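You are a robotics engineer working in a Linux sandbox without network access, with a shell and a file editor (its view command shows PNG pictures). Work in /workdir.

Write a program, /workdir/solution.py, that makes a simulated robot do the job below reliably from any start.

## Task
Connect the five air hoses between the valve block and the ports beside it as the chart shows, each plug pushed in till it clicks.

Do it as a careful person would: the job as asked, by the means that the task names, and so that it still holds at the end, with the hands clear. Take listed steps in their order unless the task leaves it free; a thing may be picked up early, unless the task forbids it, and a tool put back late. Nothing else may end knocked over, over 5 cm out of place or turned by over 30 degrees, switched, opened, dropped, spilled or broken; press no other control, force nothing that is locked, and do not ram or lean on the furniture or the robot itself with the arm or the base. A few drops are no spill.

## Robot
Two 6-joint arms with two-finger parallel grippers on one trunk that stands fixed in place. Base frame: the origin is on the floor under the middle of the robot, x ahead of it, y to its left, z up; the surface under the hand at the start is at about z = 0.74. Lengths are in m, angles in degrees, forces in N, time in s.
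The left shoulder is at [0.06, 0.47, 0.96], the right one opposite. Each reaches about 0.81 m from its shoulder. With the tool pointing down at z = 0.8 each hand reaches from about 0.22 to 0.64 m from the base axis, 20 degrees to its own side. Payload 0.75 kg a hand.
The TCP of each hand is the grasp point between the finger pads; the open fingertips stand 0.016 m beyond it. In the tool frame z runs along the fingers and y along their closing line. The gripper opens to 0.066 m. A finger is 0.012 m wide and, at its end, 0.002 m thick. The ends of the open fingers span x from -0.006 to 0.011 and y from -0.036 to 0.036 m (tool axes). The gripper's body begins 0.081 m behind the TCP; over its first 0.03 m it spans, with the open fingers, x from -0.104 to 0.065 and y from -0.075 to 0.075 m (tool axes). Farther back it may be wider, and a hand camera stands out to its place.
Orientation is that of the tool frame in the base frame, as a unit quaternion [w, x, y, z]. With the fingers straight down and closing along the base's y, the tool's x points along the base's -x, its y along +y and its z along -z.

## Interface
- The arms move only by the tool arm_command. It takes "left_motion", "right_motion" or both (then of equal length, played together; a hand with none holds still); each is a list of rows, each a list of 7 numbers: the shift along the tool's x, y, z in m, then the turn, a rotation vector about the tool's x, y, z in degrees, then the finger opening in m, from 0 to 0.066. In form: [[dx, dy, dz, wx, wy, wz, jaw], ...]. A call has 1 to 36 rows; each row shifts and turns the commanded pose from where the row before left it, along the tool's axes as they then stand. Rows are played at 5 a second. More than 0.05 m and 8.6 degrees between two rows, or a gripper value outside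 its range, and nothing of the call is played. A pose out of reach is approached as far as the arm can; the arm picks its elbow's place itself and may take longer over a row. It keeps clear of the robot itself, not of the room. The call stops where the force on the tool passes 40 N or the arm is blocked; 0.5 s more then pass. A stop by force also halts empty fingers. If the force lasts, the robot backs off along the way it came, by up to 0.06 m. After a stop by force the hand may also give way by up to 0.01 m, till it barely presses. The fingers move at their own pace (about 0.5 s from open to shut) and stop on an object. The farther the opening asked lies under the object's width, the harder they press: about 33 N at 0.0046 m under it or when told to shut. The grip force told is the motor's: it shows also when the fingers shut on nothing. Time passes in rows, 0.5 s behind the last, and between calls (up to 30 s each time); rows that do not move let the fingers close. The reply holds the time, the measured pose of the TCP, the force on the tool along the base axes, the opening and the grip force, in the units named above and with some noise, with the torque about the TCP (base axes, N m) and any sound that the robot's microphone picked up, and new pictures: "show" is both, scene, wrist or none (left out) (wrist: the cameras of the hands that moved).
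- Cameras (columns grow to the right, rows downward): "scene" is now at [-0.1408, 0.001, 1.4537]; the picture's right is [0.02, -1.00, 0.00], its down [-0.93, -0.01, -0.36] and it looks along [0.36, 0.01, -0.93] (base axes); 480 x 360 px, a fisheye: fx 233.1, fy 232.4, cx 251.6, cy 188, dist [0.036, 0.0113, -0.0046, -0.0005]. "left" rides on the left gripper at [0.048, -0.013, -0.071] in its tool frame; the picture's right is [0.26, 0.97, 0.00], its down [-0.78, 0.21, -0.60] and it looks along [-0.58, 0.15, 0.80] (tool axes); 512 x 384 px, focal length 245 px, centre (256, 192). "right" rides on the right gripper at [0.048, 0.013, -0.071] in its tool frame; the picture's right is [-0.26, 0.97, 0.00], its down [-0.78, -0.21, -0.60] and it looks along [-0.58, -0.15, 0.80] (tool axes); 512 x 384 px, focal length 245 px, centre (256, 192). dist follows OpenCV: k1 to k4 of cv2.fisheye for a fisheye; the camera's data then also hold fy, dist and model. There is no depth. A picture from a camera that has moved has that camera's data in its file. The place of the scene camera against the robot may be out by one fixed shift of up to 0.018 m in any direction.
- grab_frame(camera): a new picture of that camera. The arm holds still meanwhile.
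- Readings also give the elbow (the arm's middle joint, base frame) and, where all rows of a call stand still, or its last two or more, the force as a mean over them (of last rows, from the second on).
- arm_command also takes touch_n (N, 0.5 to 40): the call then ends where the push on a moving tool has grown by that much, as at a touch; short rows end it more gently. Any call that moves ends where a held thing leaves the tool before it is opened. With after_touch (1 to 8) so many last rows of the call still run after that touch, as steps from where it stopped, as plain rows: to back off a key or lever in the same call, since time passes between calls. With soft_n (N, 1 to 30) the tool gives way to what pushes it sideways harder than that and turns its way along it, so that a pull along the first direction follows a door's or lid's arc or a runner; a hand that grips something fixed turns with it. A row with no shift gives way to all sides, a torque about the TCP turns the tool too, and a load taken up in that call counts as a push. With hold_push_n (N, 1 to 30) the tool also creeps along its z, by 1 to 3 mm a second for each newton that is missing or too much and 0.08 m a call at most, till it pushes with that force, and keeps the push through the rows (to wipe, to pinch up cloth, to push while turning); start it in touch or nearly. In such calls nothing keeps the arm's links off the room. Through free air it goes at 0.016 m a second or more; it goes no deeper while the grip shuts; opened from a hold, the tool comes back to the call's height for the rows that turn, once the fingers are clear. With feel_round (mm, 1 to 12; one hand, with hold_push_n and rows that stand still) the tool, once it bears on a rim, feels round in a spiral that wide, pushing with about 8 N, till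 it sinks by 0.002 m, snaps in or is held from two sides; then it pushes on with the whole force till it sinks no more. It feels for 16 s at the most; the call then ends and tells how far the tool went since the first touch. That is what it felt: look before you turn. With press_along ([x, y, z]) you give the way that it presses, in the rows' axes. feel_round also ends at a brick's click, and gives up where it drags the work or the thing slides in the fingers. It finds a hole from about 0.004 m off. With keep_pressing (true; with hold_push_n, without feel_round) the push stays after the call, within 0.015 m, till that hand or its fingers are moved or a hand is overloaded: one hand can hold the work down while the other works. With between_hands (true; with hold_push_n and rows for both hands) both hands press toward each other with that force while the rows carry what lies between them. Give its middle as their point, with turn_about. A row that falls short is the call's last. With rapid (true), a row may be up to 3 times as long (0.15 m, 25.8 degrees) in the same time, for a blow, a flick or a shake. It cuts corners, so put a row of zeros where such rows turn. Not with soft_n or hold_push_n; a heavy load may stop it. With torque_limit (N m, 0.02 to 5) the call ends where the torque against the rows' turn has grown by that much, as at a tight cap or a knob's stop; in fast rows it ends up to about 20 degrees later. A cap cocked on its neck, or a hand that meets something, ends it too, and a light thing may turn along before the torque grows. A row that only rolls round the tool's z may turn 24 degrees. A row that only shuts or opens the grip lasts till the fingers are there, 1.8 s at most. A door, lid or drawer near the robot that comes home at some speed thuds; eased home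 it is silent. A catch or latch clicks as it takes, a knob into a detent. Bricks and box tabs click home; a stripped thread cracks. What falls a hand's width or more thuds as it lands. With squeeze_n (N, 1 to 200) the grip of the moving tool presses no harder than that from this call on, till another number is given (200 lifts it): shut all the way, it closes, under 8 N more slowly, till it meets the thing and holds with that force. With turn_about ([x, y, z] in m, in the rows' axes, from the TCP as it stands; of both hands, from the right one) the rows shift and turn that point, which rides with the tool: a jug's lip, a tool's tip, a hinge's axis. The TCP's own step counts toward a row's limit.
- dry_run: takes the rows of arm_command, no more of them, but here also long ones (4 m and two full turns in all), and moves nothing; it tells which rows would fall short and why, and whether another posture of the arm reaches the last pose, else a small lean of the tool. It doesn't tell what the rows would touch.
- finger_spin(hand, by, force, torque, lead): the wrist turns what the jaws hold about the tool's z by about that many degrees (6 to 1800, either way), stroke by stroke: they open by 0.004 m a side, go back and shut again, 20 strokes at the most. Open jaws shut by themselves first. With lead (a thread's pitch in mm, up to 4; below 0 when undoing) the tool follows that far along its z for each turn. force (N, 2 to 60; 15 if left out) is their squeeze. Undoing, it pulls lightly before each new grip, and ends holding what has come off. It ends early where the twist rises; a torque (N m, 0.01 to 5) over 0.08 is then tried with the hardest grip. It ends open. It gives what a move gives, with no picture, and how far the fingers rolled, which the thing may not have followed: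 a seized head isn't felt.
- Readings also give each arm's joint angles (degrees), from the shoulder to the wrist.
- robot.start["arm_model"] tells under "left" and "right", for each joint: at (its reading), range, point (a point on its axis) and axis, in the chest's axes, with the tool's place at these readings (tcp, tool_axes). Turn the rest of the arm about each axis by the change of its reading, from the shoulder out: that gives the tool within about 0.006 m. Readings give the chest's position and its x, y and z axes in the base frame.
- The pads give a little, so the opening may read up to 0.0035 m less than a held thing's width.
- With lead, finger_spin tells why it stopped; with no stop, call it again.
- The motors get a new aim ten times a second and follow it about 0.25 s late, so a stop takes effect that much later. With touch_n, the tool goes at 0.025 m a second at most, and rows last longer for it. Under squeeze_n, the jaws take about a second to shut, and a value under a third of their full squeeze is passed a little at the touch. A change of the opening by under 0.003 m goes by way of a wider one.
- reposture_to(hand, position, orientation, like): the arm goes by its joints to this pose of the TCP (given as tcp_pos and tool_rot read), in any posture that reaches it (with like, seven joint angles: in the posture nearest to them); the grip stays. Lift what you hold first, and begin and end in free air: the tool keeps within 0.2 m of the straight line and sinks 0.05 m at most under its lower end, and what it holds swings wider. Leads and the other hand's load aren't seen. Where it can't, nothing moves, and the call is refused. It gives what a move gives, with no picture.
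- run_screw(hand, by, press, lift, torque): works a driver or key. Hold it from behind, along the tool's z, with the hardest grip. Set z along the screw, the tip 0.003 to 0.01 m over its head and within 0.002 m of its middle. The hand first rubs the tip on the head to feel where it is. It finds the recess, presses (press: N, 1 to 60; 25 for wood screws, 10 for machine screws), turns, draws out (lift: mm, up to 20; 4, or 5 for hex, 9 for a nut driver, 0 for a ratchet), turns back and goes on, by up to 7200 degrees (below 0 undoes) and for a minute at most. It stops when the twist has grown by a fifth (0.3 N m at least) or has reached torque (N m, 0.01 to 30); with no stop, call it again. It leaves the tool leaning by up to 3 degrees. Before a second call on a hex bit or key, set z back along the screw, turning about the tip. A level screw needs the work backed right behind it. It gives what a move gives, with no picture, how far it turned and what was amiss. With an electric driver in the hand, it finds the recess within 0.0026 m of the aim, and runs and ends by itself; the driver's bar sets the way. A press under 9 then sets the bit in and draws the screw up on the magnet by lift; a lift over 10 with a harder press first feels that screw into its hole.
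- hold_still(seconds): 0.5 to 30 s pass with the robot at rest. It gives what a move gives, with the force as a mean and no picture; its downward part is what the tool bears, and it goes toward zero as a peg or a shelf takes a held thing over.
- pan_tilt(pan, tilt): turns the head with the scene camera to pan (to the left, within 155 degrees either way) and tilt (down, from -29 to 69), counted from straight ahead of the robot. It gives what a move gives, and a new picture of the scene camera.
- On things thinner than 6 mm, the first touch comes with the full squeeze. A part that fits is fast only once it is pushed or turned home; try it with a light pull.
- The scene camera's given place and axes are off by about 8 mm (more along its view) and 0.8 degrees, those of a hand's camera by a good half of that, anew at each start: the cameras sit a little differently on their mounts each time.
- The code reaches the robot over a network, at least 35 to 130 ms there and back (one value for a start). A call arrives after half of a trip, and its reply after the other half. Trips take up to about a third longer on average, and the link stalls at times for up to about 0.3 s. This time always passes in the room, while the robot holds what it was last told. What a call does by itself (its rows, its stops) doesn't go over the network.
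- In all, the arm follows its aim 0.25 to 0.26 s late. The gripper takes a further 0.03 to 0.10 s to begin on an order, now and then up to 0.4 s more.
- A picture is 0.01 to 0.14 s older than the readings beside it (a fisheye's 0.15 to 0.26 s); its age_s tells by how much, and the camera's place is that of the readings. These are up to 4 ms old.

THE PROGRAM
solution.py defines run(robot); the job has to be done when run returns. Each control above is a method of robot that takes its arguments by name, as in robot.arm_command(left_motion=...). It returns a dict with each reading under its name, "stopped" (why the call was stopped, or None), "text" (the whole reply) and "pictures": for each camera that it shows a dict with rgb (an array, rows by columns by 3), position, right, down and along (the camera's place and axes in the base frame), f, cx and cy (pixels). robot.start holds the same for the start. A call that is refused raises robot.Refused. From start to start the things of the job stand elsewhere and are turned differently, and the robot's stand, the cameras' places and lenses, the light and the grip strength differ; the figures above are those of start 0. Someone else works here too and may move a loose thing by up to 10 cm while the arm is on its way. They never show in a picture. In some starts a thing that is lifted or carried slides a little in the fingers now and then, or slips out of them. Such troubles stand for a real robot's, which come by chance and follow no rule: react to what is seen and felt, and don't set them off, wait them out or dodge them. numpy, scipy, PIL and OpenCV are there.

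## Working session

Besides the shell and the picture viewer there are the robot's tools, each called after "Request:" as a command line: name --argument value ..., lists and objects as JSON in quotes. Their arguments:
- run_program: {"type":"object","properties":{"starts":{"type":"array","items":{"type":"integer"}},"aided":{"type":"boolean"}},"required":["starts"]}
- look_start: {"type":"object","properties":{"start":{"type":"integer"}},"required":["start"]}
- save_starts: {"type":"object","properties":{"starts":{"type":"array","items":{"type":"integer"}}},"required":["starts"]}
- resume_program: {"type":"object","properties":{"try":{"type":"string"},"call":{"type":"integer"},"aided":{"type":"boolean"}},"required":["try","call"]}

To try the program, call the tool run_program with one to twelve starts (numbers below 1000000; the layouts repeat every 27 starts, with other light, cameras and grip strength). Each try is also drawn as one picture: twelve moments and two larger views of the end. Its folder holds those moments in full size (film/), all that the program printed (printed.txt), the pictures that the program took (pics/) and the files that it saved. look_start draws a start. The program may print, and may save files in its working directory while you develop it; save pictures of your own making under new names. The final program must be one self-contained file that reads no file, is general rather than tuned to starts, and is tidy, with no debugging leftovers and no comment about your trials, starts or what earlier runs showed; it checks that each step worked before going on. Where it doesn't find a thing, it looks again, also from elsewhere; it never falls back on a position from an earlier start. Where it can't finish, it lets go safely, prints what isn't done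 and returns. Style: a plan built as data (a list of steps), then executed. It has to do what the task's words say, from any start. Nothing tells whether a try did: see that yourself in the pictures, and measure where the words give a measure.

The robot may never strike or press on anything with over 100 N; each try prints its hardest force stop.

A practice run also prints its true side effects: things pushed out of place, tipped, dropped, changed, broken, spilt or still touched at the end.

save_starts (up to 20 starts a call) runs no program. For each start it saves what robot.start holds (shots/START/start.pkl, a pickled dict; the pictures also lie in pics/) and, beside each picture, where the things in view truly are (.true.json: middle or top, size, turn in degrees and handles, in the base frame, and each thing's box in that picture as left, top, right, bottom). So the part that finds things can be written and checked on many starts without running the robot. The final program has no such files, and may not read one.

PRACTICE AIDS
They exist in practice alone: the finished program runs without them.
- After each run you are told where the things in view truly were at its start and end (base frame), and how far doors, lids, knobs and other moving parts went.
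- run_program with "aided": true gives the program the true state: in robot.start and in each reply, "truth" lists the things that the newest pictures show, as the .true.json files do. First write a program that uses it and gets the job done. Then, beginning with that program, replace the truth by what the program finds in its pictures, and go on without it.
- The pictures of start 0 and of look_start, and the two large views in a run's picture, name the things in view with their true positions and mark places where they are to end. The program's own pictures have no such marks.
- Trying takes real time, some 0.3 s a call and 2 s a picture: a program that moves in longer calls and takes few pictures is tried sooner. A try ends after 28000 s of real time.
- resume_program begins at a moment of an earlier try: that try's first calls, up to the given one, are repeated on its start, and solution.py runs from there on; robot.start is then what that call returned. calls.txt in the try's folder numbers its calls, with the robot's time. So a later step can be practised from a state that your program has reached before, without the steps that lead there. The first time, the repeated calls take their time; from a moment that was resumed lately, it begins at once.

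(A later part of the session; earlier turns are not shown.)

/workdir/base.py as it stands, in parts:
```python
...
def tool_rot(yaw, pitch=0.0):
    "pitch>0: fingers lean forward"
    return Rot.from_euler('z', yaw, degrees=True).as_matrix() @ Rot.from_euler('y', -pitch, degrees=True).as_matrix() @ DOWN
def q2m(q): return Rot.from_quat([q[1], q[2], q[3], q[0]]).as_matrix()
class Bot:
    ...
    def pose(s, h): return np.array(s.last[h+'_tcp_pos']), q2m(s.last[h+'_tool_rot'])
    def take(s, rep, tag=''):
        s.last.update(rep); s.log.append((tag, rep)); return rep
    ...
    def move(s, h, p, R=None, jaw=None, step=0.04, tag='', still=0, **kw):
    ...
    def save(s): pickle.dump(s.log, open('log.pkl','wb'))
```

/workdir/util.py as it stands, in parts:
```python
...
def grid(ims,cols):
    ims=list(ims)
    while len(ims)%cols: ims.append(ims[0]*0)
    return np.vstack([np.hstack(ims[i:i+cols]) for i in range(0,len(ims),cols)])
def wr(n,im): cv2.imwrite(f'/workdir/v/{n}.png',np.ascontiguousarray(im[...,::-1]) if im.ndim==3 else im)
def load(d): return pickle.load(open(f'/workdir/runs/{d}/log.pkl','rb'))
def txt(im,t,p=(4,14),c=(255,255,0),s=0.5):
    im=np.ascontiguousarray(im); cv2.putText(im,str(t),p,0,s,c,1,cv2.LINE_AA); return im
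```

View /workdir/v/a.png

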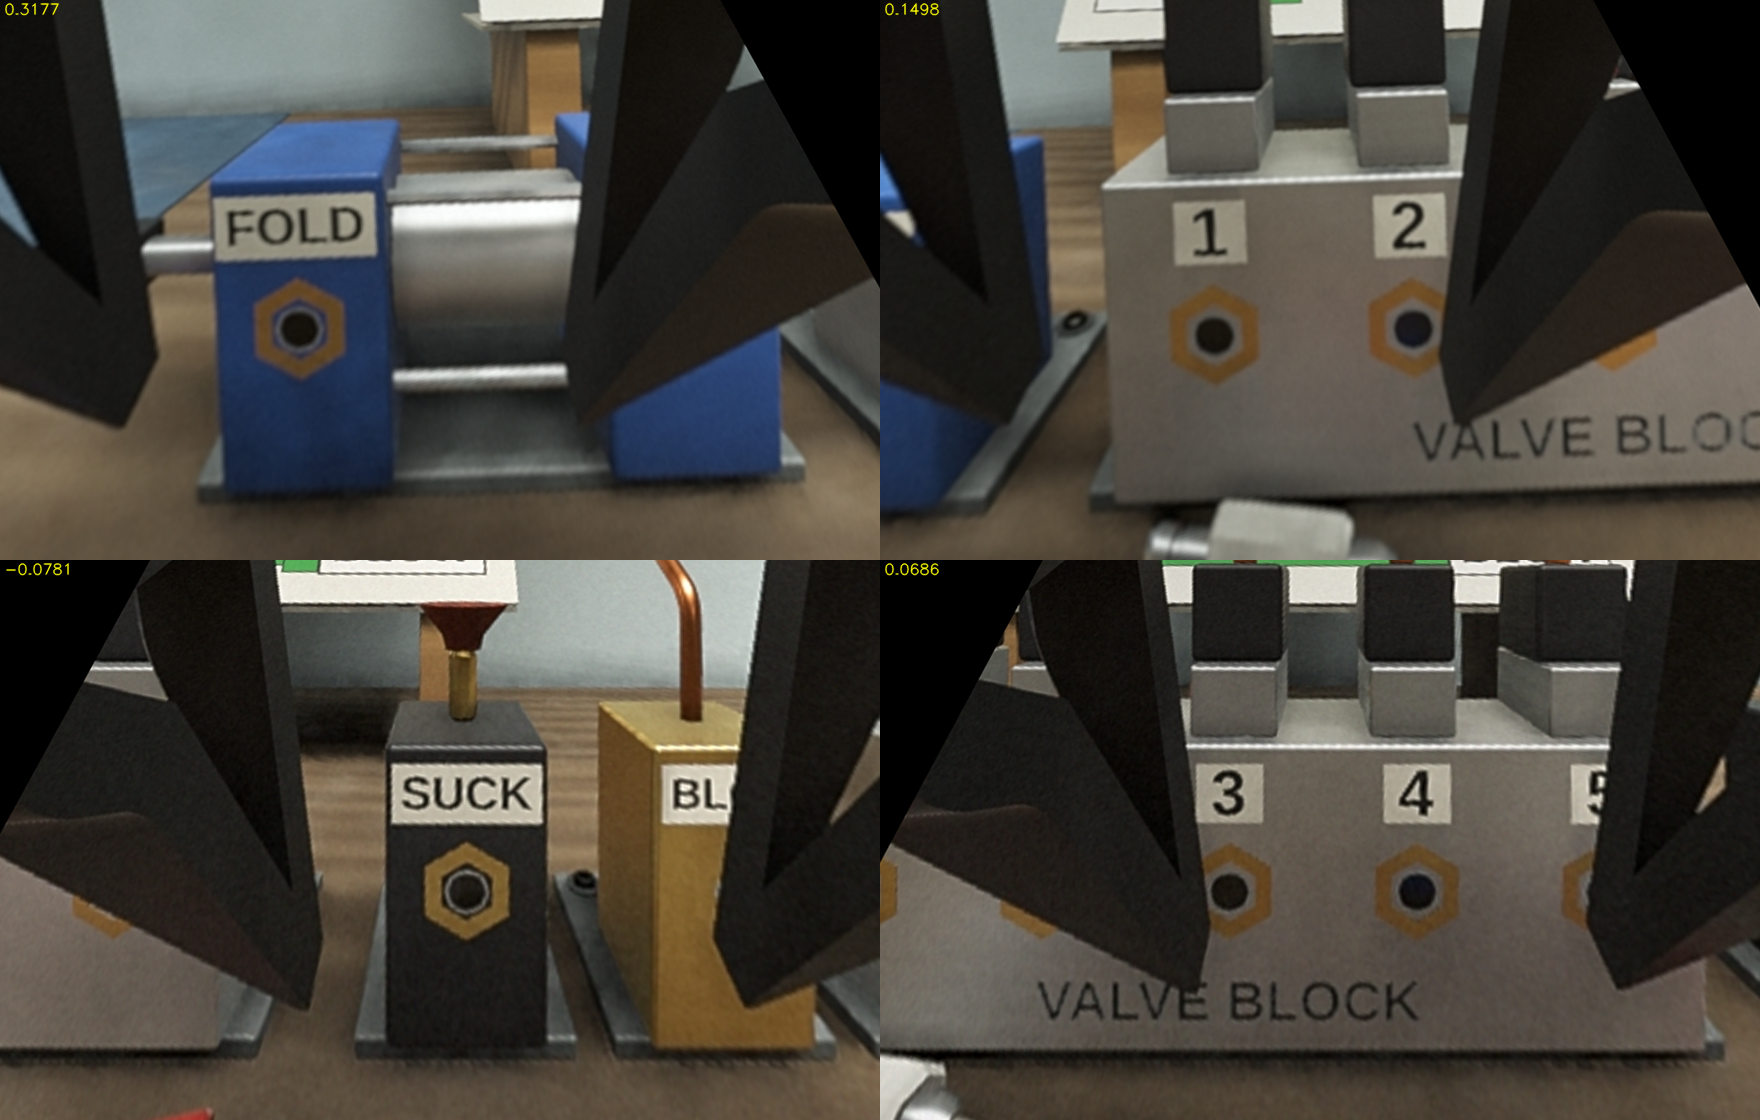

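```bash
cd /workdir; cat base.py > solution.py; cat >> solution.py <<'E'
def run(robot):
    b=Bot(robot)
    import io,contextlib
    try:
      with contextlib.redirect_stdout(open('out.txt','w')):
        b.move('right',[0.33,-0.3,1.0],tool_rot(60,30))
        b.move('right',[0.40,-0.04,1.02],tool_rot(82,72))
        for yaw in (0,45,90):
            b.move('left',[0.40,0.17,0.90],tool_rot(yaw),jaw=0.03)
            b.take(robot.grab_frame(camera='right'),'shape')
        b.move('right',[0.33,-0.3,1.0],tool_rot(60,30))
        P=np.array([0.286,0.231,0.748]); R=tool_rot(91,25)
        T=P-R[:,2]*0.007
        b.move('left',T+[0,0,0.06],R,jaw=0.04,show='wrist',tag='pre')
        b.move('left',T+[0,0,0.025],R,jaw=0.04,show='wrist',tag='pre')
        for ax in range(3):
            for d in (1,1,1,1,-1,-1,-1,-1):
                b.move('left',b.cmd['left'][0]+np.eye(3)[ax]*0.002*d,tag=f'small{ax}')
        b.move('left',T+[0,0,0.01],R,jaw=0.04,show='wrist',tag='pre')
        for k in range(7):
            b.move('left',T+[0,0,0.008-k*0.003],R,jaw=0.04,tag='down')
        b.take(robot.grab_frame(camera='left'),'pre')
        r=b.move('left',T+[0,0,-0.003],R,jaw=0.0,show='wrist',tag='shut',still=3); print(r['text'])
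        b.move('left',T+[0,0,0.04],R,show='wrist',tag='held')
        b.move('left',[0.42,0.2,0.79],tool_rot(0,25),show='wrist',tag='held')
        b.move('left',[0.47,0.2,0.788],tool_rot(0,25),show='both',tag='held')
        b.move('left',[0.42,0.2,0.79],tool_rot(0,25))
        b.move('right',[0.40,0.0,0.83],tool_rot(82,45))
        b.take(robot.grab_frame(camera='right'),'shape')
        b.move('left',[0.42,0.23,0.757],tool_rot(0,25))
        b.move('left',[0.42,0.23,0.757],tool_rot(0,25),jaw=0.03,show='wrist',tag='rel')
        b.move('left',[0.42,0.23,0.8],tool_rot(0,25),show='both',tag='rel')
    finally: b.save()
E
```

```text
(no output)
```

Request:
run_program --starts '[0]' --aided true

```text
start 0: the program ran to its end; ended at 51 s after 54 calls; force stops 0; side effects: none; picture: runs/006_start0/film.png
truly, at the start (base frame, m): blue air hose middle [0.455, 0.072, 0.743]; blue hose plug middle [0.475, 0.304, 0.748], turned 173.0 degrees; blue hose plug middle [0.431, -0.159, 0.748], turned 176.0 degrees; white air hose middle [0.461, -0.173, 0.743]; white hose plug middle [0.496, 0.058, 0.748], turned 172.0 degrees; white hose plug middle [0.427, -0.403, 0.748], turned 172.0 degrees; red air hose middle [0.425, 0.092, 0.744]; red hose plug middle [0.377, 0.32, 0.748], turned -167.0 degrees; red hose plug middle [0.481, -0.134, 0.748], turned -165.0 degrees; green air hose middle [0.347, -0.064, 0.743]; green hose plug middle [0.335, 0.168, 0.748], turned -177.0 degrees; green hose plug middle [0.359, -0.297, 0.748], turned -177.0 degrees; yellow air hose middle [0.291, -0.002, 0.743]; yellow hose plug middle [0.286, 0.231, 0.748], turned -179.0 degrees; yellow hose plug middle [0.295, -0.235, 0.748], turned -179.0 degrees
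truly, at the end (base frame, m): blue air hose middle [0.455, 0.072, 0.743]; blue hose plug middle [0.475, 0.304, 0.748], turned 173.0 degrees; white air hose middle [0.461, -0.173, 0.743]; white hose plug middle [0.496, 0.058, 0.748], turned 172.0 degrees; white hose plug middle [0.427, -0.403, 0.748], turned 172.0 degrees; red air hose middle [0.425, 0.092, 0.744]; red hose plug middle [0.377, 0.32, 0.748], turned -167.0 degrees; green air hose middle [0.347, -0.064, 0.743]; green hose plug middle [0.336, 0.168, 0.748], turned -177.0 degrees; green hose plug middle [0.359, -0.297, 0.748], turned -177.0 degrees; yellow air hose middle [0.318, 0.057, 0.749]; yellow hose plug middle [0.433, 0.233, 0.749], turned 113.0 degrees; yellow hose plug middle [0.293, -0.169, 0.748], turned 177.0 degrees; air line chart middle [0.764, -0.02, 0.923], turned -89.0 degrees; five-cup stack middle [0.52, 0.63, 0.773], turned -115.0 degrees; stiff clear sleeve middle [0.64, 0.595, 0.819], turned -90.0 degrees
```

```bash
cd /workdir; grep -E "^(small|down|shut|held|rel|pre)" runs/006_start0/out.txt | cut -c1-230 | sed 's/ rot \[[^]]*\]//; s/stop None//; s/left t//' ; python3 - <<'E'
from util import *
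L=load('006_start0')
up=lambda p: p['rgb'][::-1,::-1]
wr('a',cv2.resize(grid([(255*(up(r['pictures']['right'])/255.)**0.6).astype(np.uint8) for t,r in L if t=='shape'],2),None,fx=1.5,fy=1.5))
wr('b',grid([txt(up(r['pictures']['left']),t) for t,r in L if t in('pre','shut','held','rel')][1:],3))
for t,r in L:
    if t in('shut','held','rel'): print(t,[{k:v for k,v in x.items() if k in('centre','yaw','tilt','foot_top_z')} for x in r['truth'] if x['name']=='yellow hose plug'][:1],r['left_tcp_pos'])
E
```

```text
pre  13.5 cmd [0.2861 0.228  0.8143] err [ 3.1484 -3.0421  3.2558] F [-0.5, 0.2, 2.1] open 0.04 0.1  [54.8, 24.9, 0.0, 108.6, -14.5, 66.9, 154.2]
pre  14.3 cmd [0.2861 0.228  0.7793] err [ 2.5484 -2.0421  5.0558] F [1.4, -0.3, 1.7] open 0.04 0.1  [54.8, 29.4, 0.0, 109.2, -15.2, 62.2, 155.7]
small0  15.0 cmd [0.2881 0.228  0.7793] err [ 0.8484 -1.6421  4.0558] F [0.1, 1.8, 1.7] open 0.04 0.1  [54.8, 29.5, 0.0, 109.2, -15.3, 62.0, 155.7]
small0  15.8 cmd [0.2901 0.228  0.7793] err [-0.9516 -1.2421  2.6558] F [-2.0, 3.1, 0.9] open 0.04 0.0  [54.8, 29.8, 0.0, 109.2, -15.3, 62.0, 155.7]
small0  16.5 cmd [0.2921 0.228  0.7793] err [-0.5516 -1.6421  3.1558] F [-2.9, 3.1, 0.8] open 0.04 0.0  [54.5, 30.0, 0.0, 108.6, -15.5, 62.4, 155.4]
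small0  17.3 cmd [0.2941 0.228  0.7793] err [-0.7516 -2.2421  3.9558] F [-2.2, 2.8, 1.7] open 0.04 0.1  [54.4, 30.2, 0.0, 108.2, -15.6, 62.8, 155.4]
small0  18.0 cmd [0.2921 0.228  0.7793] err [ 1.1484 -2.1421  3.5558] F [-1.4, 1.8, 1.7] open 0.04 0.1  [54.4, 30.3, 0.0, 108.1, -15.6, 62.8, 155.4]
small0  18.8 cmd [0.2901 0.228  0.7793] err [ 2.5484 -2.5421  3.2558] F [-0.2, 0.5, 0.6] open 0.04 0.1  [54.6, 30.3, 0.0, 108.1, -15.6, 62.8, 155.5]
small0  19.5 cmd [0.2881 0.228  0.7793] err [ 3.2484 -3.7421  3.2558] F [0.5, -1.1, 1.1] open 0.04 0.0  [54.9, 30.3, 0.0, 108.1, -15.6, 62.8, 155.8]
small0  20.3 cmd [0.2861 0.228  0.7793] err [ 3.7484 -2.2421  2.3558] F [2.0, -2.1, 0.3] open 0.04 0.0  [54.9, 30.3, 0.0, 108.5, -15.6, 62.8, 155.8]
small1  21.0 cmd [0.2861 0.23   0.7793] err [ 1.7484 -1.6421  0.6558] F [1.5, -3.2, -1.1] open 0.04 0.1  [54.9, 30.3, 0.0, 109.1, -15.6, 62.5, 155.9]
small1  21.8 cmd [0.2861 0.232  0.7793] err [ 0.5484 -2.2421 -0.8442] F [1.8, -2.6, -0.2] open 0.04 0.1  [54.9, 30.3, 0.0, 109.5, -15.6, 62.1, 155.9]
small1  22.6 cmd [0.2861 0.234  0.7793] err [ 0.2484 -2.8421 -1.7442] F [1.1, -3.8, -1.7] open 0.04 0.0  [54.9, 30.3, 0.0, 109.8, -15.6, 61.9, 155.9]
small1  23.3 cmd [0.2861 0.236  0.7793] err [ 0.1484 -1.9421 -2.7442] F [2.4, -2.8, -1.6] open 0.04 0.1  [54.6, 30.3, 0.0, 110.2, -15.8, 61.7, 155.9]
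small1  24.1 cmd [0.2861 0.234  0.7793] err [ 0.1484  0.0579 -2.6442] F [0.4, -1.0, -1.5] open 0.04 0.1  [54.6, 30.3, 0.0, 110.2, -15.8, 61.7, 155.9]
small1  24.8 cmd [0.2861 0.232  0.7793] err [ 0.8484  1.1579 -2.0442] F [-1.2, 1.5, -2.0] open 0.04 0.1  [54.6, 30.3, 0.0, 110.0, -15.8, 61.8, 155.9]
small1  25.6 cmd [0.2861 0.23   0.7793] err [ 0.5484  2.1579 -1.3442] F [-1.4, 1.6, -1.3] open 0.04 0.1  [54.8, 30.3, 0.0, 109.8, -15.7, 62.0, 155.9]
small1  26.3 cmd [0.2861 0.228  0.7793] err [0.2484 0.3579 0.2558] F [-1.5, 2.3, -1.2] open 0.04 0.2  [55.1, 30.3, 0.0, 109.2, -15.6, 62.4, 156.0]
small2  27.1 cmd [0.2861 0.228  0.7813] err [ 0.2484  0.4579 -0.7442] F [-1.3, 0.7, -1.9] open 0.04 0.0  [55.1, 30.3, 0.0, 109.1, -15.5, 62.8, 156.0]
small2  27.8 cmd [0.2861 0.228  0.7833] err [ 0.0484  0.7579 -2.3442] F [-0.6, 0.2, -3.1] open 0.04 0.1  [55.1, 30.3, 0.0, 109.1, -15.5, 63.0, 156.0]
small2  28.6 cmd [0.2861 0.228  0.7853] err [-0.5516  1.1579 -3.8442] F [-0.5, -0.5, -2.3] open 0.04 0.1  [55.2, 30.3, 0.0, 109.1, -15.4, 63.2, 156.0]
small2  29.3 cmd [0.2861 0.228  0.7873] err [-0.7516  1.4579 -5.4442] F [-0.1, -0.4, -4.2] open 0.04 0.0  [55.2, 30.2, 0.0, 109.0, -15.4, 63.4, 156.0]
small2  30.1 cmd [0.2861 0.228  0.7853] err [-0.6516  1.3579 -3.3442] F [-0.2, -0.7, -2.2] open 0.04 0.0  [55.2, 30.2, 0.0, 109.0, -15.4, 63.4, 156.0]
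small2  30.8 cmd [0.2861 0.228  0.7833] err [-0.4516  0.9579 -1.3442] F [-0.5, 0.6, -0.3] open 0.04 0.0  [55.2, 30.2, 0.0, 109.0, -15.4, 63.3, 156.0]
small2  31.6 cmd [0.2861 0.228  0.7813] err [ 0.0484 -0.0421  0.3558] F [0.8, -1.9, -0.6] open 0.04 0.0  [55.2, 30.2, 0.0, 109.0, -15.4, 63.1, 156.0]
small2  32.3 cmd [0.2861 0.228  0.7793] err [ 0.5484 -0.6421  1.8558] F [-0.9, 0.8, 1.5] open 0.04 0.0  [55.2, 30.2, 0.0, 109.0, -15.4, 62.7, 156.0]
pre  33.1 cmd [0.2861 0.228  0.7643] err [ 0.4484 -2.2421  5.6558] F [0.7, 0.6, 2.1] open 0.04 0.0  [55.2, 31.7, 0.0, 109.0, -15.6, 60.8, 156.7]
down  33.9 cmd [0.2861 0.228  0.7623] err [ 0.4484 -2.2421  5.0558] F [-0.9, 0.9, 1.6] open 0.04 0.0  [55.2, 32.1, 0.0, 109.0, -15.6, 60.5, 156.8]
down  34.6 cmd [0.2861 0.228  0.7593] err [ 0.2484 -1.7421  4.9558] F [-0.7, 1.8, 0.9] open 0.04 0.1  [55.2, 32.6, 0.0, 109.0, -15.7, 60.1, 156.8]
down  35.4 cmd [0.2861 0.228  0.7563] err [ 0.4484 -1.6421  4.6558] F [-0.6, 0.7, 2.2] open 0.04 0.0  [55.2, 33.0, 0.0, 109.0, -15.8, 59.7, 156.9]
down  36.1 cmd [0.2861 0.228  0.7533] err [ 0.3484 -1.4421  4.6558] F [-1.1, 0.7, 1.5] open 0.04 0.2  [55.2, 33.5, 0.0, 109.0, -15.9, 59.2, 157.1]
down  36.9 cmd [0.2861 0.228  0.7503] err [ 0.3484 -1.4421  5.2558] F [-1.3, 0.9, 2.0] open 0.04 0.0  [55.2, 33.8, 0.0, 109.0, -15.9, 58.9, 157.2]
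down  37.6 cmd [0.2861 0.228  0.7473] err [ 0.5484 -1.6421  7.0558] F [-3.2, 2.2, 10.4] open 0.0396 0.0  [55.3, 34.0, 0.0, 109.0, -16.1, 58.7, 157.7]
down  38.4 cmd [0.2861 0.228  0.7443] err [ 0.7484 -1.7421  9.8558] F [-6.0, 6.4, 21.4] open 0.0396 0.0  [55.3, 34.1, 0.0, 108.9, -16.2, 58.8, 158.0]
shut  39.8 cmd [0.2861 0.228  0.7513] err [ 2.6484 -2.2421  3.0558] F [-0.7, 1.8, 4.3] open 0.0152 33.2  [55.2, 34.2, 0.0, 108.5, -16.4, 58.9, 157.5]
held  40.7 cmd [0.2861 0.228  0.7943] err [-0.7516 -2.7421 -4.3442] F [2.7, -2.2, -3.0] open 0.0152 33.2  [55.4, 29.2, 0.0, 108.6, -15.1, 64.3, 155.8]
held  43.7 cmd [0.42 0.2  0.79] err [-4.2  0.8 -4.2] F [-1.0, 0.6, -1.5] open 0.0152 33.5  [44.9, 27.9, 0.0, 112.1, -39.4, 28.5, 78.3]
held  44.6 cmd [0.47  0.2   0.788] err [-2.3 -2.   0.3] F [-3.1, 2.8, 1.1] open 0.0152 33.3  [39.9, 32.2, 0.0, 102.9, -33.0, 29.2, 67.0]
rel  49.9 cmd [0.42  0.23  0.757] err [ 3.6 -4.6  3.4] F [0.0, -0.3, 1.3] open 0.0301 0.1  [41.1, 30.0, 0.0, 116.0, -49.6, 21.2, 86.1]
rel  51.0 cmd [0.42 0.23 0.8 ] err [-1.  -1.9 -4.1] F [2.3, -2.8, -3.0] open 0.0301 0.1  [41.2, 24.1, 0.0, 116.5, -38.8, 25.7, 74.6]
shut [{'centre': [0.293, 0.23, 0.752], 'yaw': 180.0, 'tilt': 93, 'foot_top_z': [0.742, 0.761]}] [0.2887, 0.2258, 0.7544]
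held [{'centre': [0.29, 0.23, 0.787], 'yaw': 180.0, 'tilt': 94, 'foot_top_z': [0.777, 0.797]}] [0.2853, 0.2253, 0.79]
held [{'centre': [0.422, 0.205, 0.779], 'yaw': 90.0, 'tilt': 91, 'foot_top_z': [0.77, 0.788]}] [0.4158, 0.2008, 0.7858]
held [{'centre': [0.473, 0.202, 0.781], 'yaw': 90.0, 'tilt': 91, 'foot_top_z': [0.772, 0.79]}] [0.4677, 0.198, 0.7883]
rel [{'centre': [0.433, 0.233, 0.749], 'yaw': 113.0, 'tilt': 84, 'foot_top_z': [0.738, 0.76]}] [0.4236, 0.2254, 0.7604]
rel [{'centre': [0.433, 0.233, 0.749], 'yaw': 113.0, 'tilt': 84, 'foot_top_z': [0.738, 0.76]}] [0.419, 0.2281, 0.7959]
```

View /workdir/v/a.png

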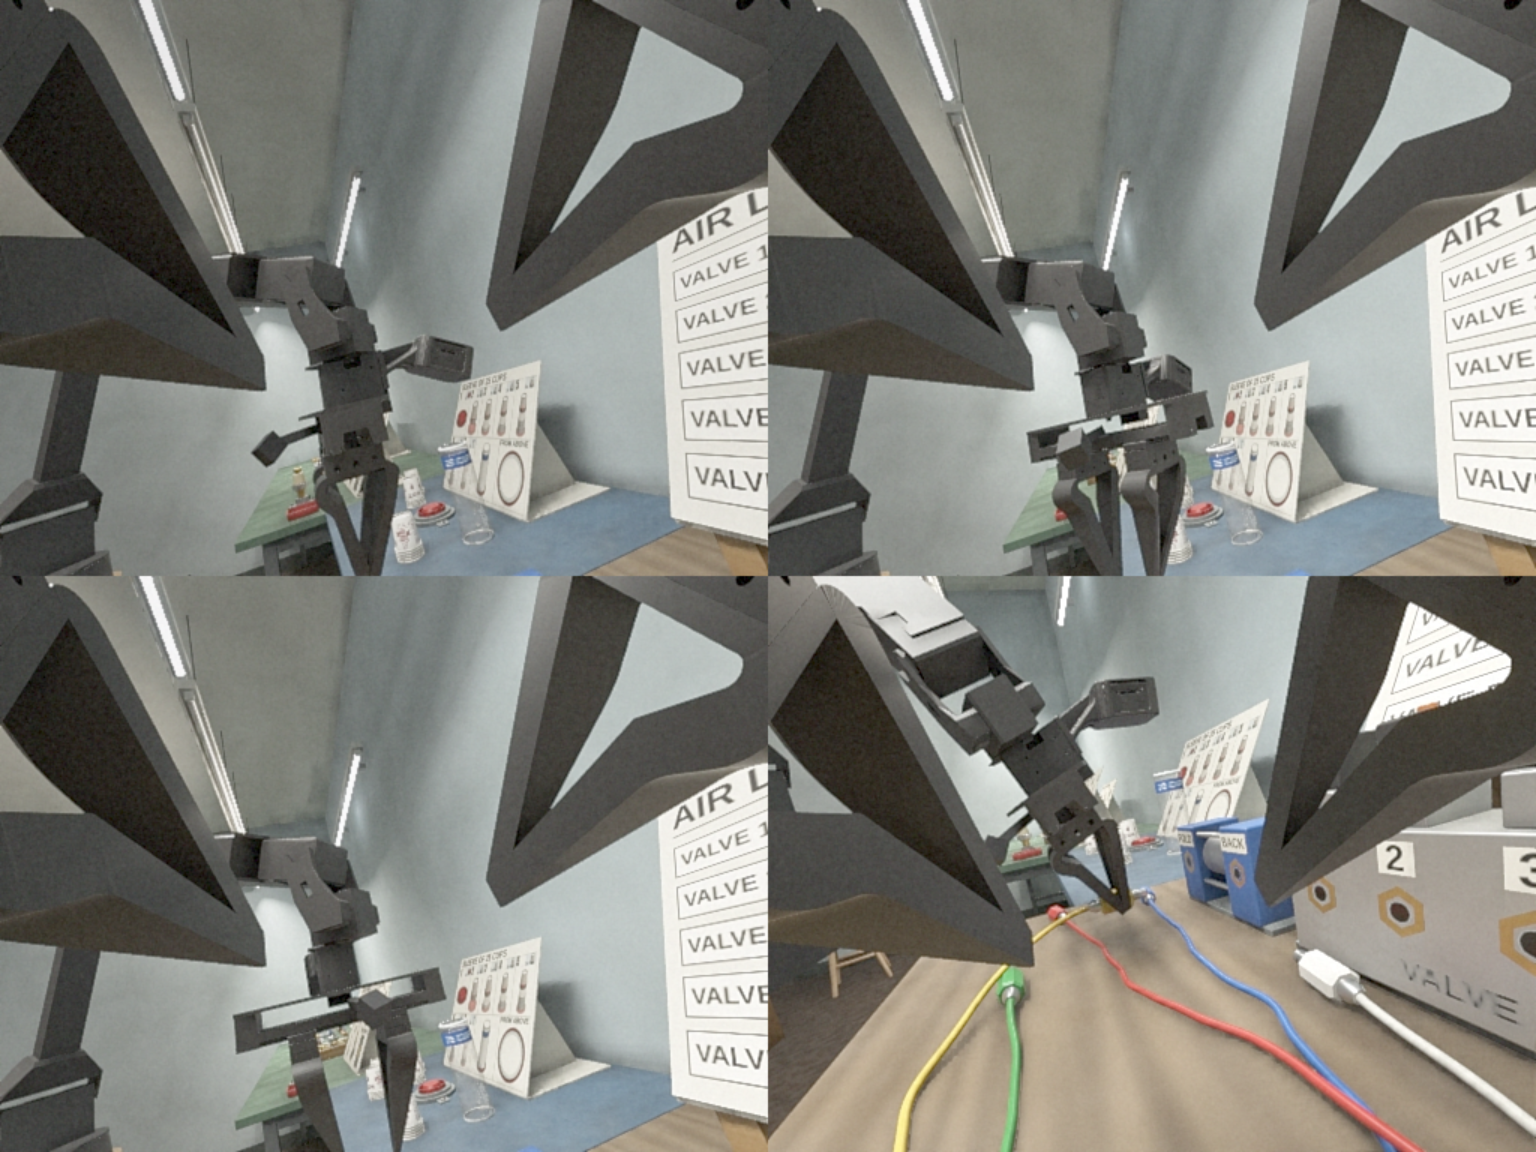

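View /workdir/v/b.png

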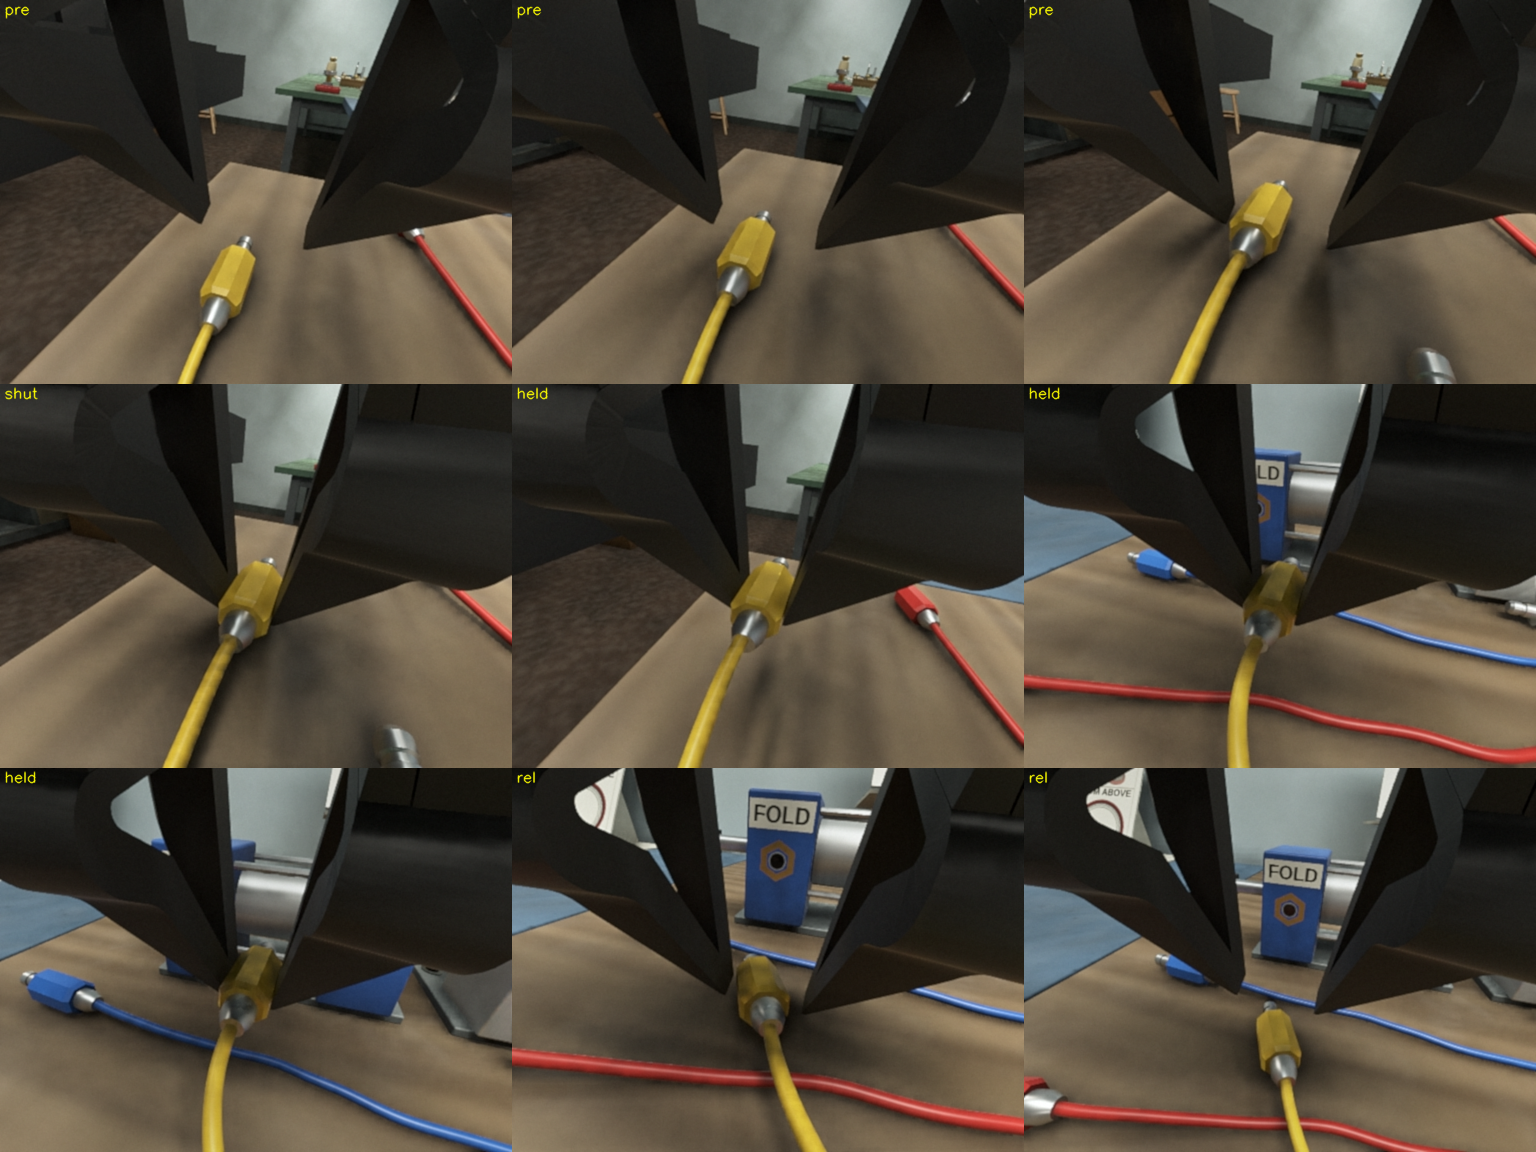

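```bash
cd /workdir; mkdir -p src; cat > src/a_head.py <<'E'
"""Connects five air hoses between the valve block and the ports beside it."""
import cv2
import numpy as np
from scipy import ndimage as ndi
from scipy.spatial.transform import Rotation

X, Y, Z = np.eye(3)


# ---------------------------------------------------------------- geometry

def unit(v):
    v = np.asarray(v, float)
    return v / (np.linalg.norm(v, axis=-1, keepdims=True) + 1e-12)


def turn(vector):
    """Rotation matrix of a rotation vector in degrees."""
    return cv2.Rodrigues(np.radians(np.asarray(vector, float)))[0]


def turn_of(matrix):
    """Rotation vector, in degrees, of a rotation matrix."""
    return Rotation.from_matrix(matrix).as_rotvec(degrees=True)


class Pose:
    """A rigid transform; calling it maps points."""

    def __init__(self, p=(0, 0, 0), R=np.eye(3)):
        self.p, self.R = np.array(p, float), np.array(R, float)

    def __call__(self, points):
        return np.asarray(points, float) @ self.R.T + self.p

    def __mul__(self, other):
        return Pose(self(other.p), self.R @ other.R)

    def inv(self):
        return Pose(-self.p @ self.R, self.R.T)

    def shifted(self, by):
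        return Pose(self.p + by, self.R)

    def gap_to(self, other):
        """Shift (m) and turn (degrees) that lead to the other pose."""
        return np.r_[other.p - self.p, turn_of(other.R @ self.R.T)]

    def moved(self, gap):
        return Pose(self.p + gap[:3], turn(gap[3:]) @ self.R)


class Kinematics:
    """One arm's chain of joints, built from the robot's own model."""

    def __init__(self, model, chest):
        self.used = [i for i, axis in enumerate(model["axis"]) if any(axis)]
        self.home = np.array(model["at"])[self.used]
        self.range = np.array(model["range"])[self.used]
        self.points = chest(np.array(model["point"])[self.used])
        self.axes = unit(np.array(model["axis"])[self.used]) @ chest.R.T
        tool_axes = Rotation.from_matrix(np.array(model["tool_axes"]).T).as_matrix()
        self.tool = chest * Pose(model["tcp"], tool_axes)

    def forward(self, q):
        """The tool's pose, and its Jacobian (m and degrees for each degree)."""
        chain, points, axes = Pose(), [], []
        for point, axis, angle in zip(self.points, self.axes, q - self.home):
            points.append(chain(point))
            axes.append(chain.R @ axis)
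            R = turn(axis * angle)
            chain = chain * Pose(point - R @ point, R)
        tool = chain * self.tool
        return tool, np.c_[np.radians(np.cross(axes, tool.p - points)), axes].T

    def solve(self, pose, q):
        """Joint angles near q that reach the pose, or None."""
        weight = np.r_[np.full(3, 200.0), np.ones(3)]
        q = np.array(q, float)
        for _ in range(40):
            tool, jacobian = self.forward(q)
            gap, jacobian = tool.gap_to(pose) * weight, jacobian * weight[:, None]
            if np.abs(gap).max() < 0.005:
                return q
            step = np.linalg.solve(jacobian.T @ jacobian + 1e-3 * np.eye(len(q)), jacobian.T @ gap)
            q = np.clip(q + step * min(1, 25 / np.abs(step).max()), *self.range.T)
        return None
E
cat > t_kin.py <<'E'
exec(open('src/a_head.py').read())
from util import *
import re
from base import tool_rot,q2m
st=pickle.load(open('shots/0/start.pkl','rb'))
K=Kinematics(st['arm_model']['left'],Pose([0,0,0.96]))
L=[r for t,r in load('006_start0') if 'time' in r]
lines=[l for l in open('runs/006_start0/out.txt') if ' cmd ' in l]
qp=None
for l,r in zip(lines,L):
    if ' left t' not in l: continue
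    p=np.array(re.search(r'cmd \[(.*?)\]',l)[1].split(),float); rot=np.array(re.search(r'rot \[(.*?)\]',l)[1].split(),float)
    M=Pose(r['left_tcp_pos'],q2m(r['left_tool_rot'])); C=Pose(p,turn(-rot)@M.R)
    q=np.array(r['left_joint angles'])[K.used]
    qm=K.solve(M,q); qc=K.solve(C,q)
    if qp is None: qp=qm
    print(l.split()[0].ljust(7),'read-ik',np.abs(q-qm).max().round(2),'cmd-q',(qc-qm).round(2),'moved',(qm-qp).round(2)); qp=qm
E
python3 t_kin.py
```

```text
left    read-ik 0.06 cmd-q [-0.13  0.6   0.01 -0.22  0.03 -0.05] moved [0. 0. 0. 0. 0. 0.]
left    read-ik 0.04 cmd-q [-0.09  0.23 -0.05 -0.33 -0.08  0.52] moved [-0.04  0.35  0.08  0.13  0.07 44.43]
left    read-ik 0.08 cmd-q [ 0.02  0.23 -0.   -0.39 -0.02  0.49] moved [-0.1  -0.   -0.04  0.04 -0.09 45.04]
pre     read-ik 0.05 cmd-q [ 0.34  0.66  0.16 -0.3   0.59  0.22] moved [ 13.38   1.51  20.43 -14.87  -1.31  23.28]
pre     read-ik 0.1 cmd-q [ 0.27  0.95 -0.01 -0.19  0.17  0.08] moved [ 0.07  4.55  0.57 -0.74 -4.63  1.64]
small0  read-ik 0.09 cmd-q [ 0.09  0.97 -0.36 -0.19  0.46  0.  ] moved [-0.05  0.11  0.06 -0.08 -0.19 -0.13]
small0  read-ik 0.07 cmd-q [-0.08  0.88 -0.61 -0.26  0.66 -0.18] moved [-0.07  0.23 -0.03 -0.01 -0.1  -0.03]
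small0  read-ik 0.15 cmd-q [-0.12  0.85 -0.45 -0.18  0.49 -0.24] moved [-0.2   0.16 -0.45 -0.16  0.27 -0.15]
small0  read-ik 0.12 cmd-q [-0.33  0.73 -0.14 -0.   -0.06 -0.41] moved [-0.01  0.27 -0.61 -0.25  0.65 -0.04]
small0  read-ik 0.09 cmd-q [-0.05  0.56  0.1  -0.01 -0.05 -0.12] moved [-0.05  0.02  0.05  0.09 -0.11 -0.09]
small0  read-ik 0.08 cmd-q [ 0.02  0.36  0.4   0.13 -0.17 -0.1 ] moved [ 0.16  0.06 -0.01 -0.06  0.01  0.2 ]
small0  read-ik 0.11 cmd-q [-0.    0.26  0.65  0.14 -0.21 -0.12] moved [ 0.26 -0.03  0.03  0.07 -0.06  0.23]
small0  read-ik 0.1 cmd-q [ 0.22  0.05  0.71  0.12 -0.36  0.03] moved [0.01 0.06 0.24 0.1  0.05 0.06]
small1  read-ik 0.07 cmd-q [-0.01 -0.13  0.47  0.14 -0.24 -0.11] moved [ 0.06 -0.03  0.65 -0.13 -0.36  0.09]
small1  read-ik 0.06 cmd-q [-0.15 -0.36  0.5  -0.03 -0.14 -0.1 ] moved [-0.03  0.03  0.38  0.07 -0.33 -0.07]
small1  read-ik 0.09 cmd-q [-0.22 -0.59  0.67 -0.09 -0.2  -0.13] moved [-0.09  0.03  0.24 -0.03 -0.17 -0.02]
small1  read-ik 0.1 cmd-q [-0.17 -0.79  0.68 -0.05 -0.27 -0.29] moved [-0.22  0.01  0.39 -0.15 -0.16  0.11]
small1  read-ik 0.11 cmd-q [ 0.04 -0.5   0.17 -0.    0.11 -0.17] moved [-0.04 -0.1   0.1   0.06 -0.15 -0.06]
small1  read-ik 0.1 cmd-q [ 0.2  -0.27 -0.06  0.12  0.28 -0.03] moved [ 0.01 -0.02 -0.17 -0.02  0.06 -0.09]
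small1  read-ik 0.06 cmd-q [ 0.18 -0.08 -0.3   0.26  0.27 -0.06] moved [ 0.18  0.   -0.17 -0.04  0.24  0.08]
small1  read-ik 0.13 cmd-q [-0.04  0.13 -0.17  0.22  0.14 -0.11] moved [ 0.38 -0.01 -0.53  0.14  0.36  0.1 ]
small2  read-ik 0.09 cmd-q [ 0.01 -0.13  0.    0.13  0.01 -0.17] moved [-0.05 -0.02 -0.18  0.13  0.41 -0.03]
small2  read-ik 0.07 cmd-q [-0.02 -0.48  0.13  0.19 -0.06 -0.26] moved [ 0.04  0.06 -0.13 -0.02  0.35  0.01]
small2  read-ik 0.08 cmd-q [-0.05 -0.68  0.05  0.17  0.1  -0.32] moved [ 0.03 -0.09  0.08  0.06  0.12 -0.02]
small2  read-ik 0.11 cmd-q [-0.04 -0.92  0.03  0.17  0.24 -0.35] moved [-0.01 -0.04 -0.    0.04  0.14 -0.06]
small2  read-ik 0.12 cmd-q [-0.03 -0.64  0.08  0.12 -0.07 -0.25] moved [-0.    0.   -0.03  0.    0.03 -0.01]
small2  read-ik 0.08 cmd-q [-0.05 -0.34  0.1   0.11 -0.28 -0.21] moved [ 0.02 -0.01 -0.02 -0.03 -0.07  0.04]
small2  read-ik 0.09 cmd-q [-0.05 -0.09  0.19  0.04 -0.36 -0.11] moved [-0.    0.03 -0.08  0.03 -0.2  -0.01]
small2  read-ik 0.1 cmd-q [-0.07  0.23  0.09  0.12 -0.23 -0.16] moved [ 0.02 -0.04  0.1  -0.12 -0.41  0.14]
pre     read-ik 0.08 cmd-q [-0.11  0.86  0.1  -0.17 -0.48 -0.25] moved [ 0.05  1.56 -0.07 -0.02 -1.8   0.74]
down    read-ik 0.04 cmd-q [-0.12  0.79  0.07 -0.15 -0.37 -0.21] moved [ 0.    0.37  0.   -0.07 -0.38  0.04]
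down    read-ik 0.06 cmd-q [-0.1   0.77  0.03 -0.15 -0.43 -0.1 ] moved [-0.02  0.46  0.01 -0.06 -0.34  0.03]
down    read-ik 0.06 cmd-q [-0.07  0.75  0.01 -0.12 -0.35 -0.02] moved [-0.03  0.48 -0.02 -0.1  -0.47  0.05]
down    read-ik 0.08 cmd-q [-0.06  0.77 -0.05 -0.12 -0.32 -0.03] moved [-0.    0.42  0.02 -0.07 -0.43  0.14]
down    read-ik 0.06 cmd-q [-0.06  0.87 -0.08 -0.13 -0.38 -0.  ] moved [-0.    0.36 -0.03 -0.05 -0.32  0.1 ]
down    read-ik 0.11 cmd-q [-0.15  1.11 -0.08  0.01 -0.64 -0.46] moved [ 0.08  0.22 -0.06 -0.21 -0.13  0.59]
down    read-ik 0.05 cmd-q [-0.19  1.54 -0.14  0.08 -0.95 -0.57] moved [ 0.05  0.03  0.   -0.14 -0.06  0.24]
shut    read-ik 0.11 cmd-q [-0.05  0.36  0.31  0.38 -0.19 -0.3 ] moved [-0.14  0.12 -0.32 -0.14  0.13 -0.58]
held    read-ik 0.09 cmd-q [-0.36 -0.91  0.5  -0.01  0.19 -0.59] moved [ 0.31 -5.   -0.02  1.28  5.5  -1.57]
held    read-ik 0.08 cmd-q [-0.5  -0.47 -0.09  0.06 -0.72 -0.84] moved [-10.59  -1.34   3.61 -24.31 -35.9  -77.48]
held    read-ik 0.23 cmd-q [-0.3   0.17 -0.25 -0.11  0.17 -0.61] moved [ -4.94   4.39  -9.28   6.25   0.76 -11.12]
left    read-ik 0.19 cmd-q [-0.04 -1.28  0.9  -0.95 -0.29  0.43] moved [ 4.48 -3.58  8.28 -5.24 -1.19  9.85]
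left    read-ik 0.23 cmd-q [-0.13  0.15  0.97 -1.45 -0.37  0.63] moved [ -3.27   1.32   4.72 -10.83  -6.69   9.25]
rel     read-ik 0.17 cmd-q [-0.05  0.07  0.87 -1.13 -0.07  1.04] moved [-0.08  0.08  0.1  -0.32 -0.3  -0.4 ]
rel     read-ik 0.27 cmd-q [-0.09 -0.7   0.38 -1.    0.13  0.6 ] moved [  0.04  -5.97   0.5   10.93   4.57 -11.6 ]
```

```bash
cd /workdir; cat > t_fin.py <<'E'
exec(open('src/a_head.py').read())
from util import *
from base import tool_rot,q2m
def campose(p): return Pose(p['position'],Rotation.from_matrix(axes(p).T).as_matrix())
for h in('left','right'):
    M=[]
    for s in range(27):
        st=pickle.load(open(f'shots/{s}/start.pkl','rb'))
        m=Pose(st[h+'_tcp_pos'],q2m(st[h+'_tool_rot'])).inv()*campose(st['pictures'][h]); M.append(np.r_[m.p*1000,turn_of(m.R)])
    print(h,np.mean(M,0),np.std(M,0))
L=load('006_start0')
r=[r for t,r in L if t=='shape'][0]['pictures']['right']['rgb']
L5=[r['pictures']['right']['rgb'] for t,r in load('005_start0') if t=='front' and 'right' in r['pictures']]
g=lambda im:(255*(im/255.)**0.55).astype(np.uint8)
ims=[]
for im in (r,L5[1]):
    im=cv2.resize(g(im)[90:384,100:420],None,fx=2.5,fy=2.5,interpolation=cv2.INTER_CUBIC); ims.append(im)
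P=[r['pictures']['left']['rgb'][::-1,::-1] for t,r in L if t in('pre','held')]
L4=[r['pictures']['right']['rgb'][::-1,::-1] for t,r in load('004_start0') if 'right' in r['pictures']]
ps=[cv2.resize(g(x),(400,400),interpolation=cv2.INTER_CUBIC) for x in (P[1][225:345,170:290],P[5][165:285,185:305],L4[1][260:380,70:190],L4[0][264:384,130:250])]
wr('a',np.vstack([np.hstack(ims),np.hstack(ps)]))
E
python3 t_fin.py
```

```text
left [ 47.9877 -12.7354 -70.1631 -31.1415 -23.9304  72.4488] [0.6763 0.5271 0.4388 0.0922 0.061  0.0692]
right [ 47.9098  12.7189 -71.4786 -25.6268 -33.3646 100.8322] [0.6148 0.3292 0.7047 0.0912 0.0727 0.0519]
```

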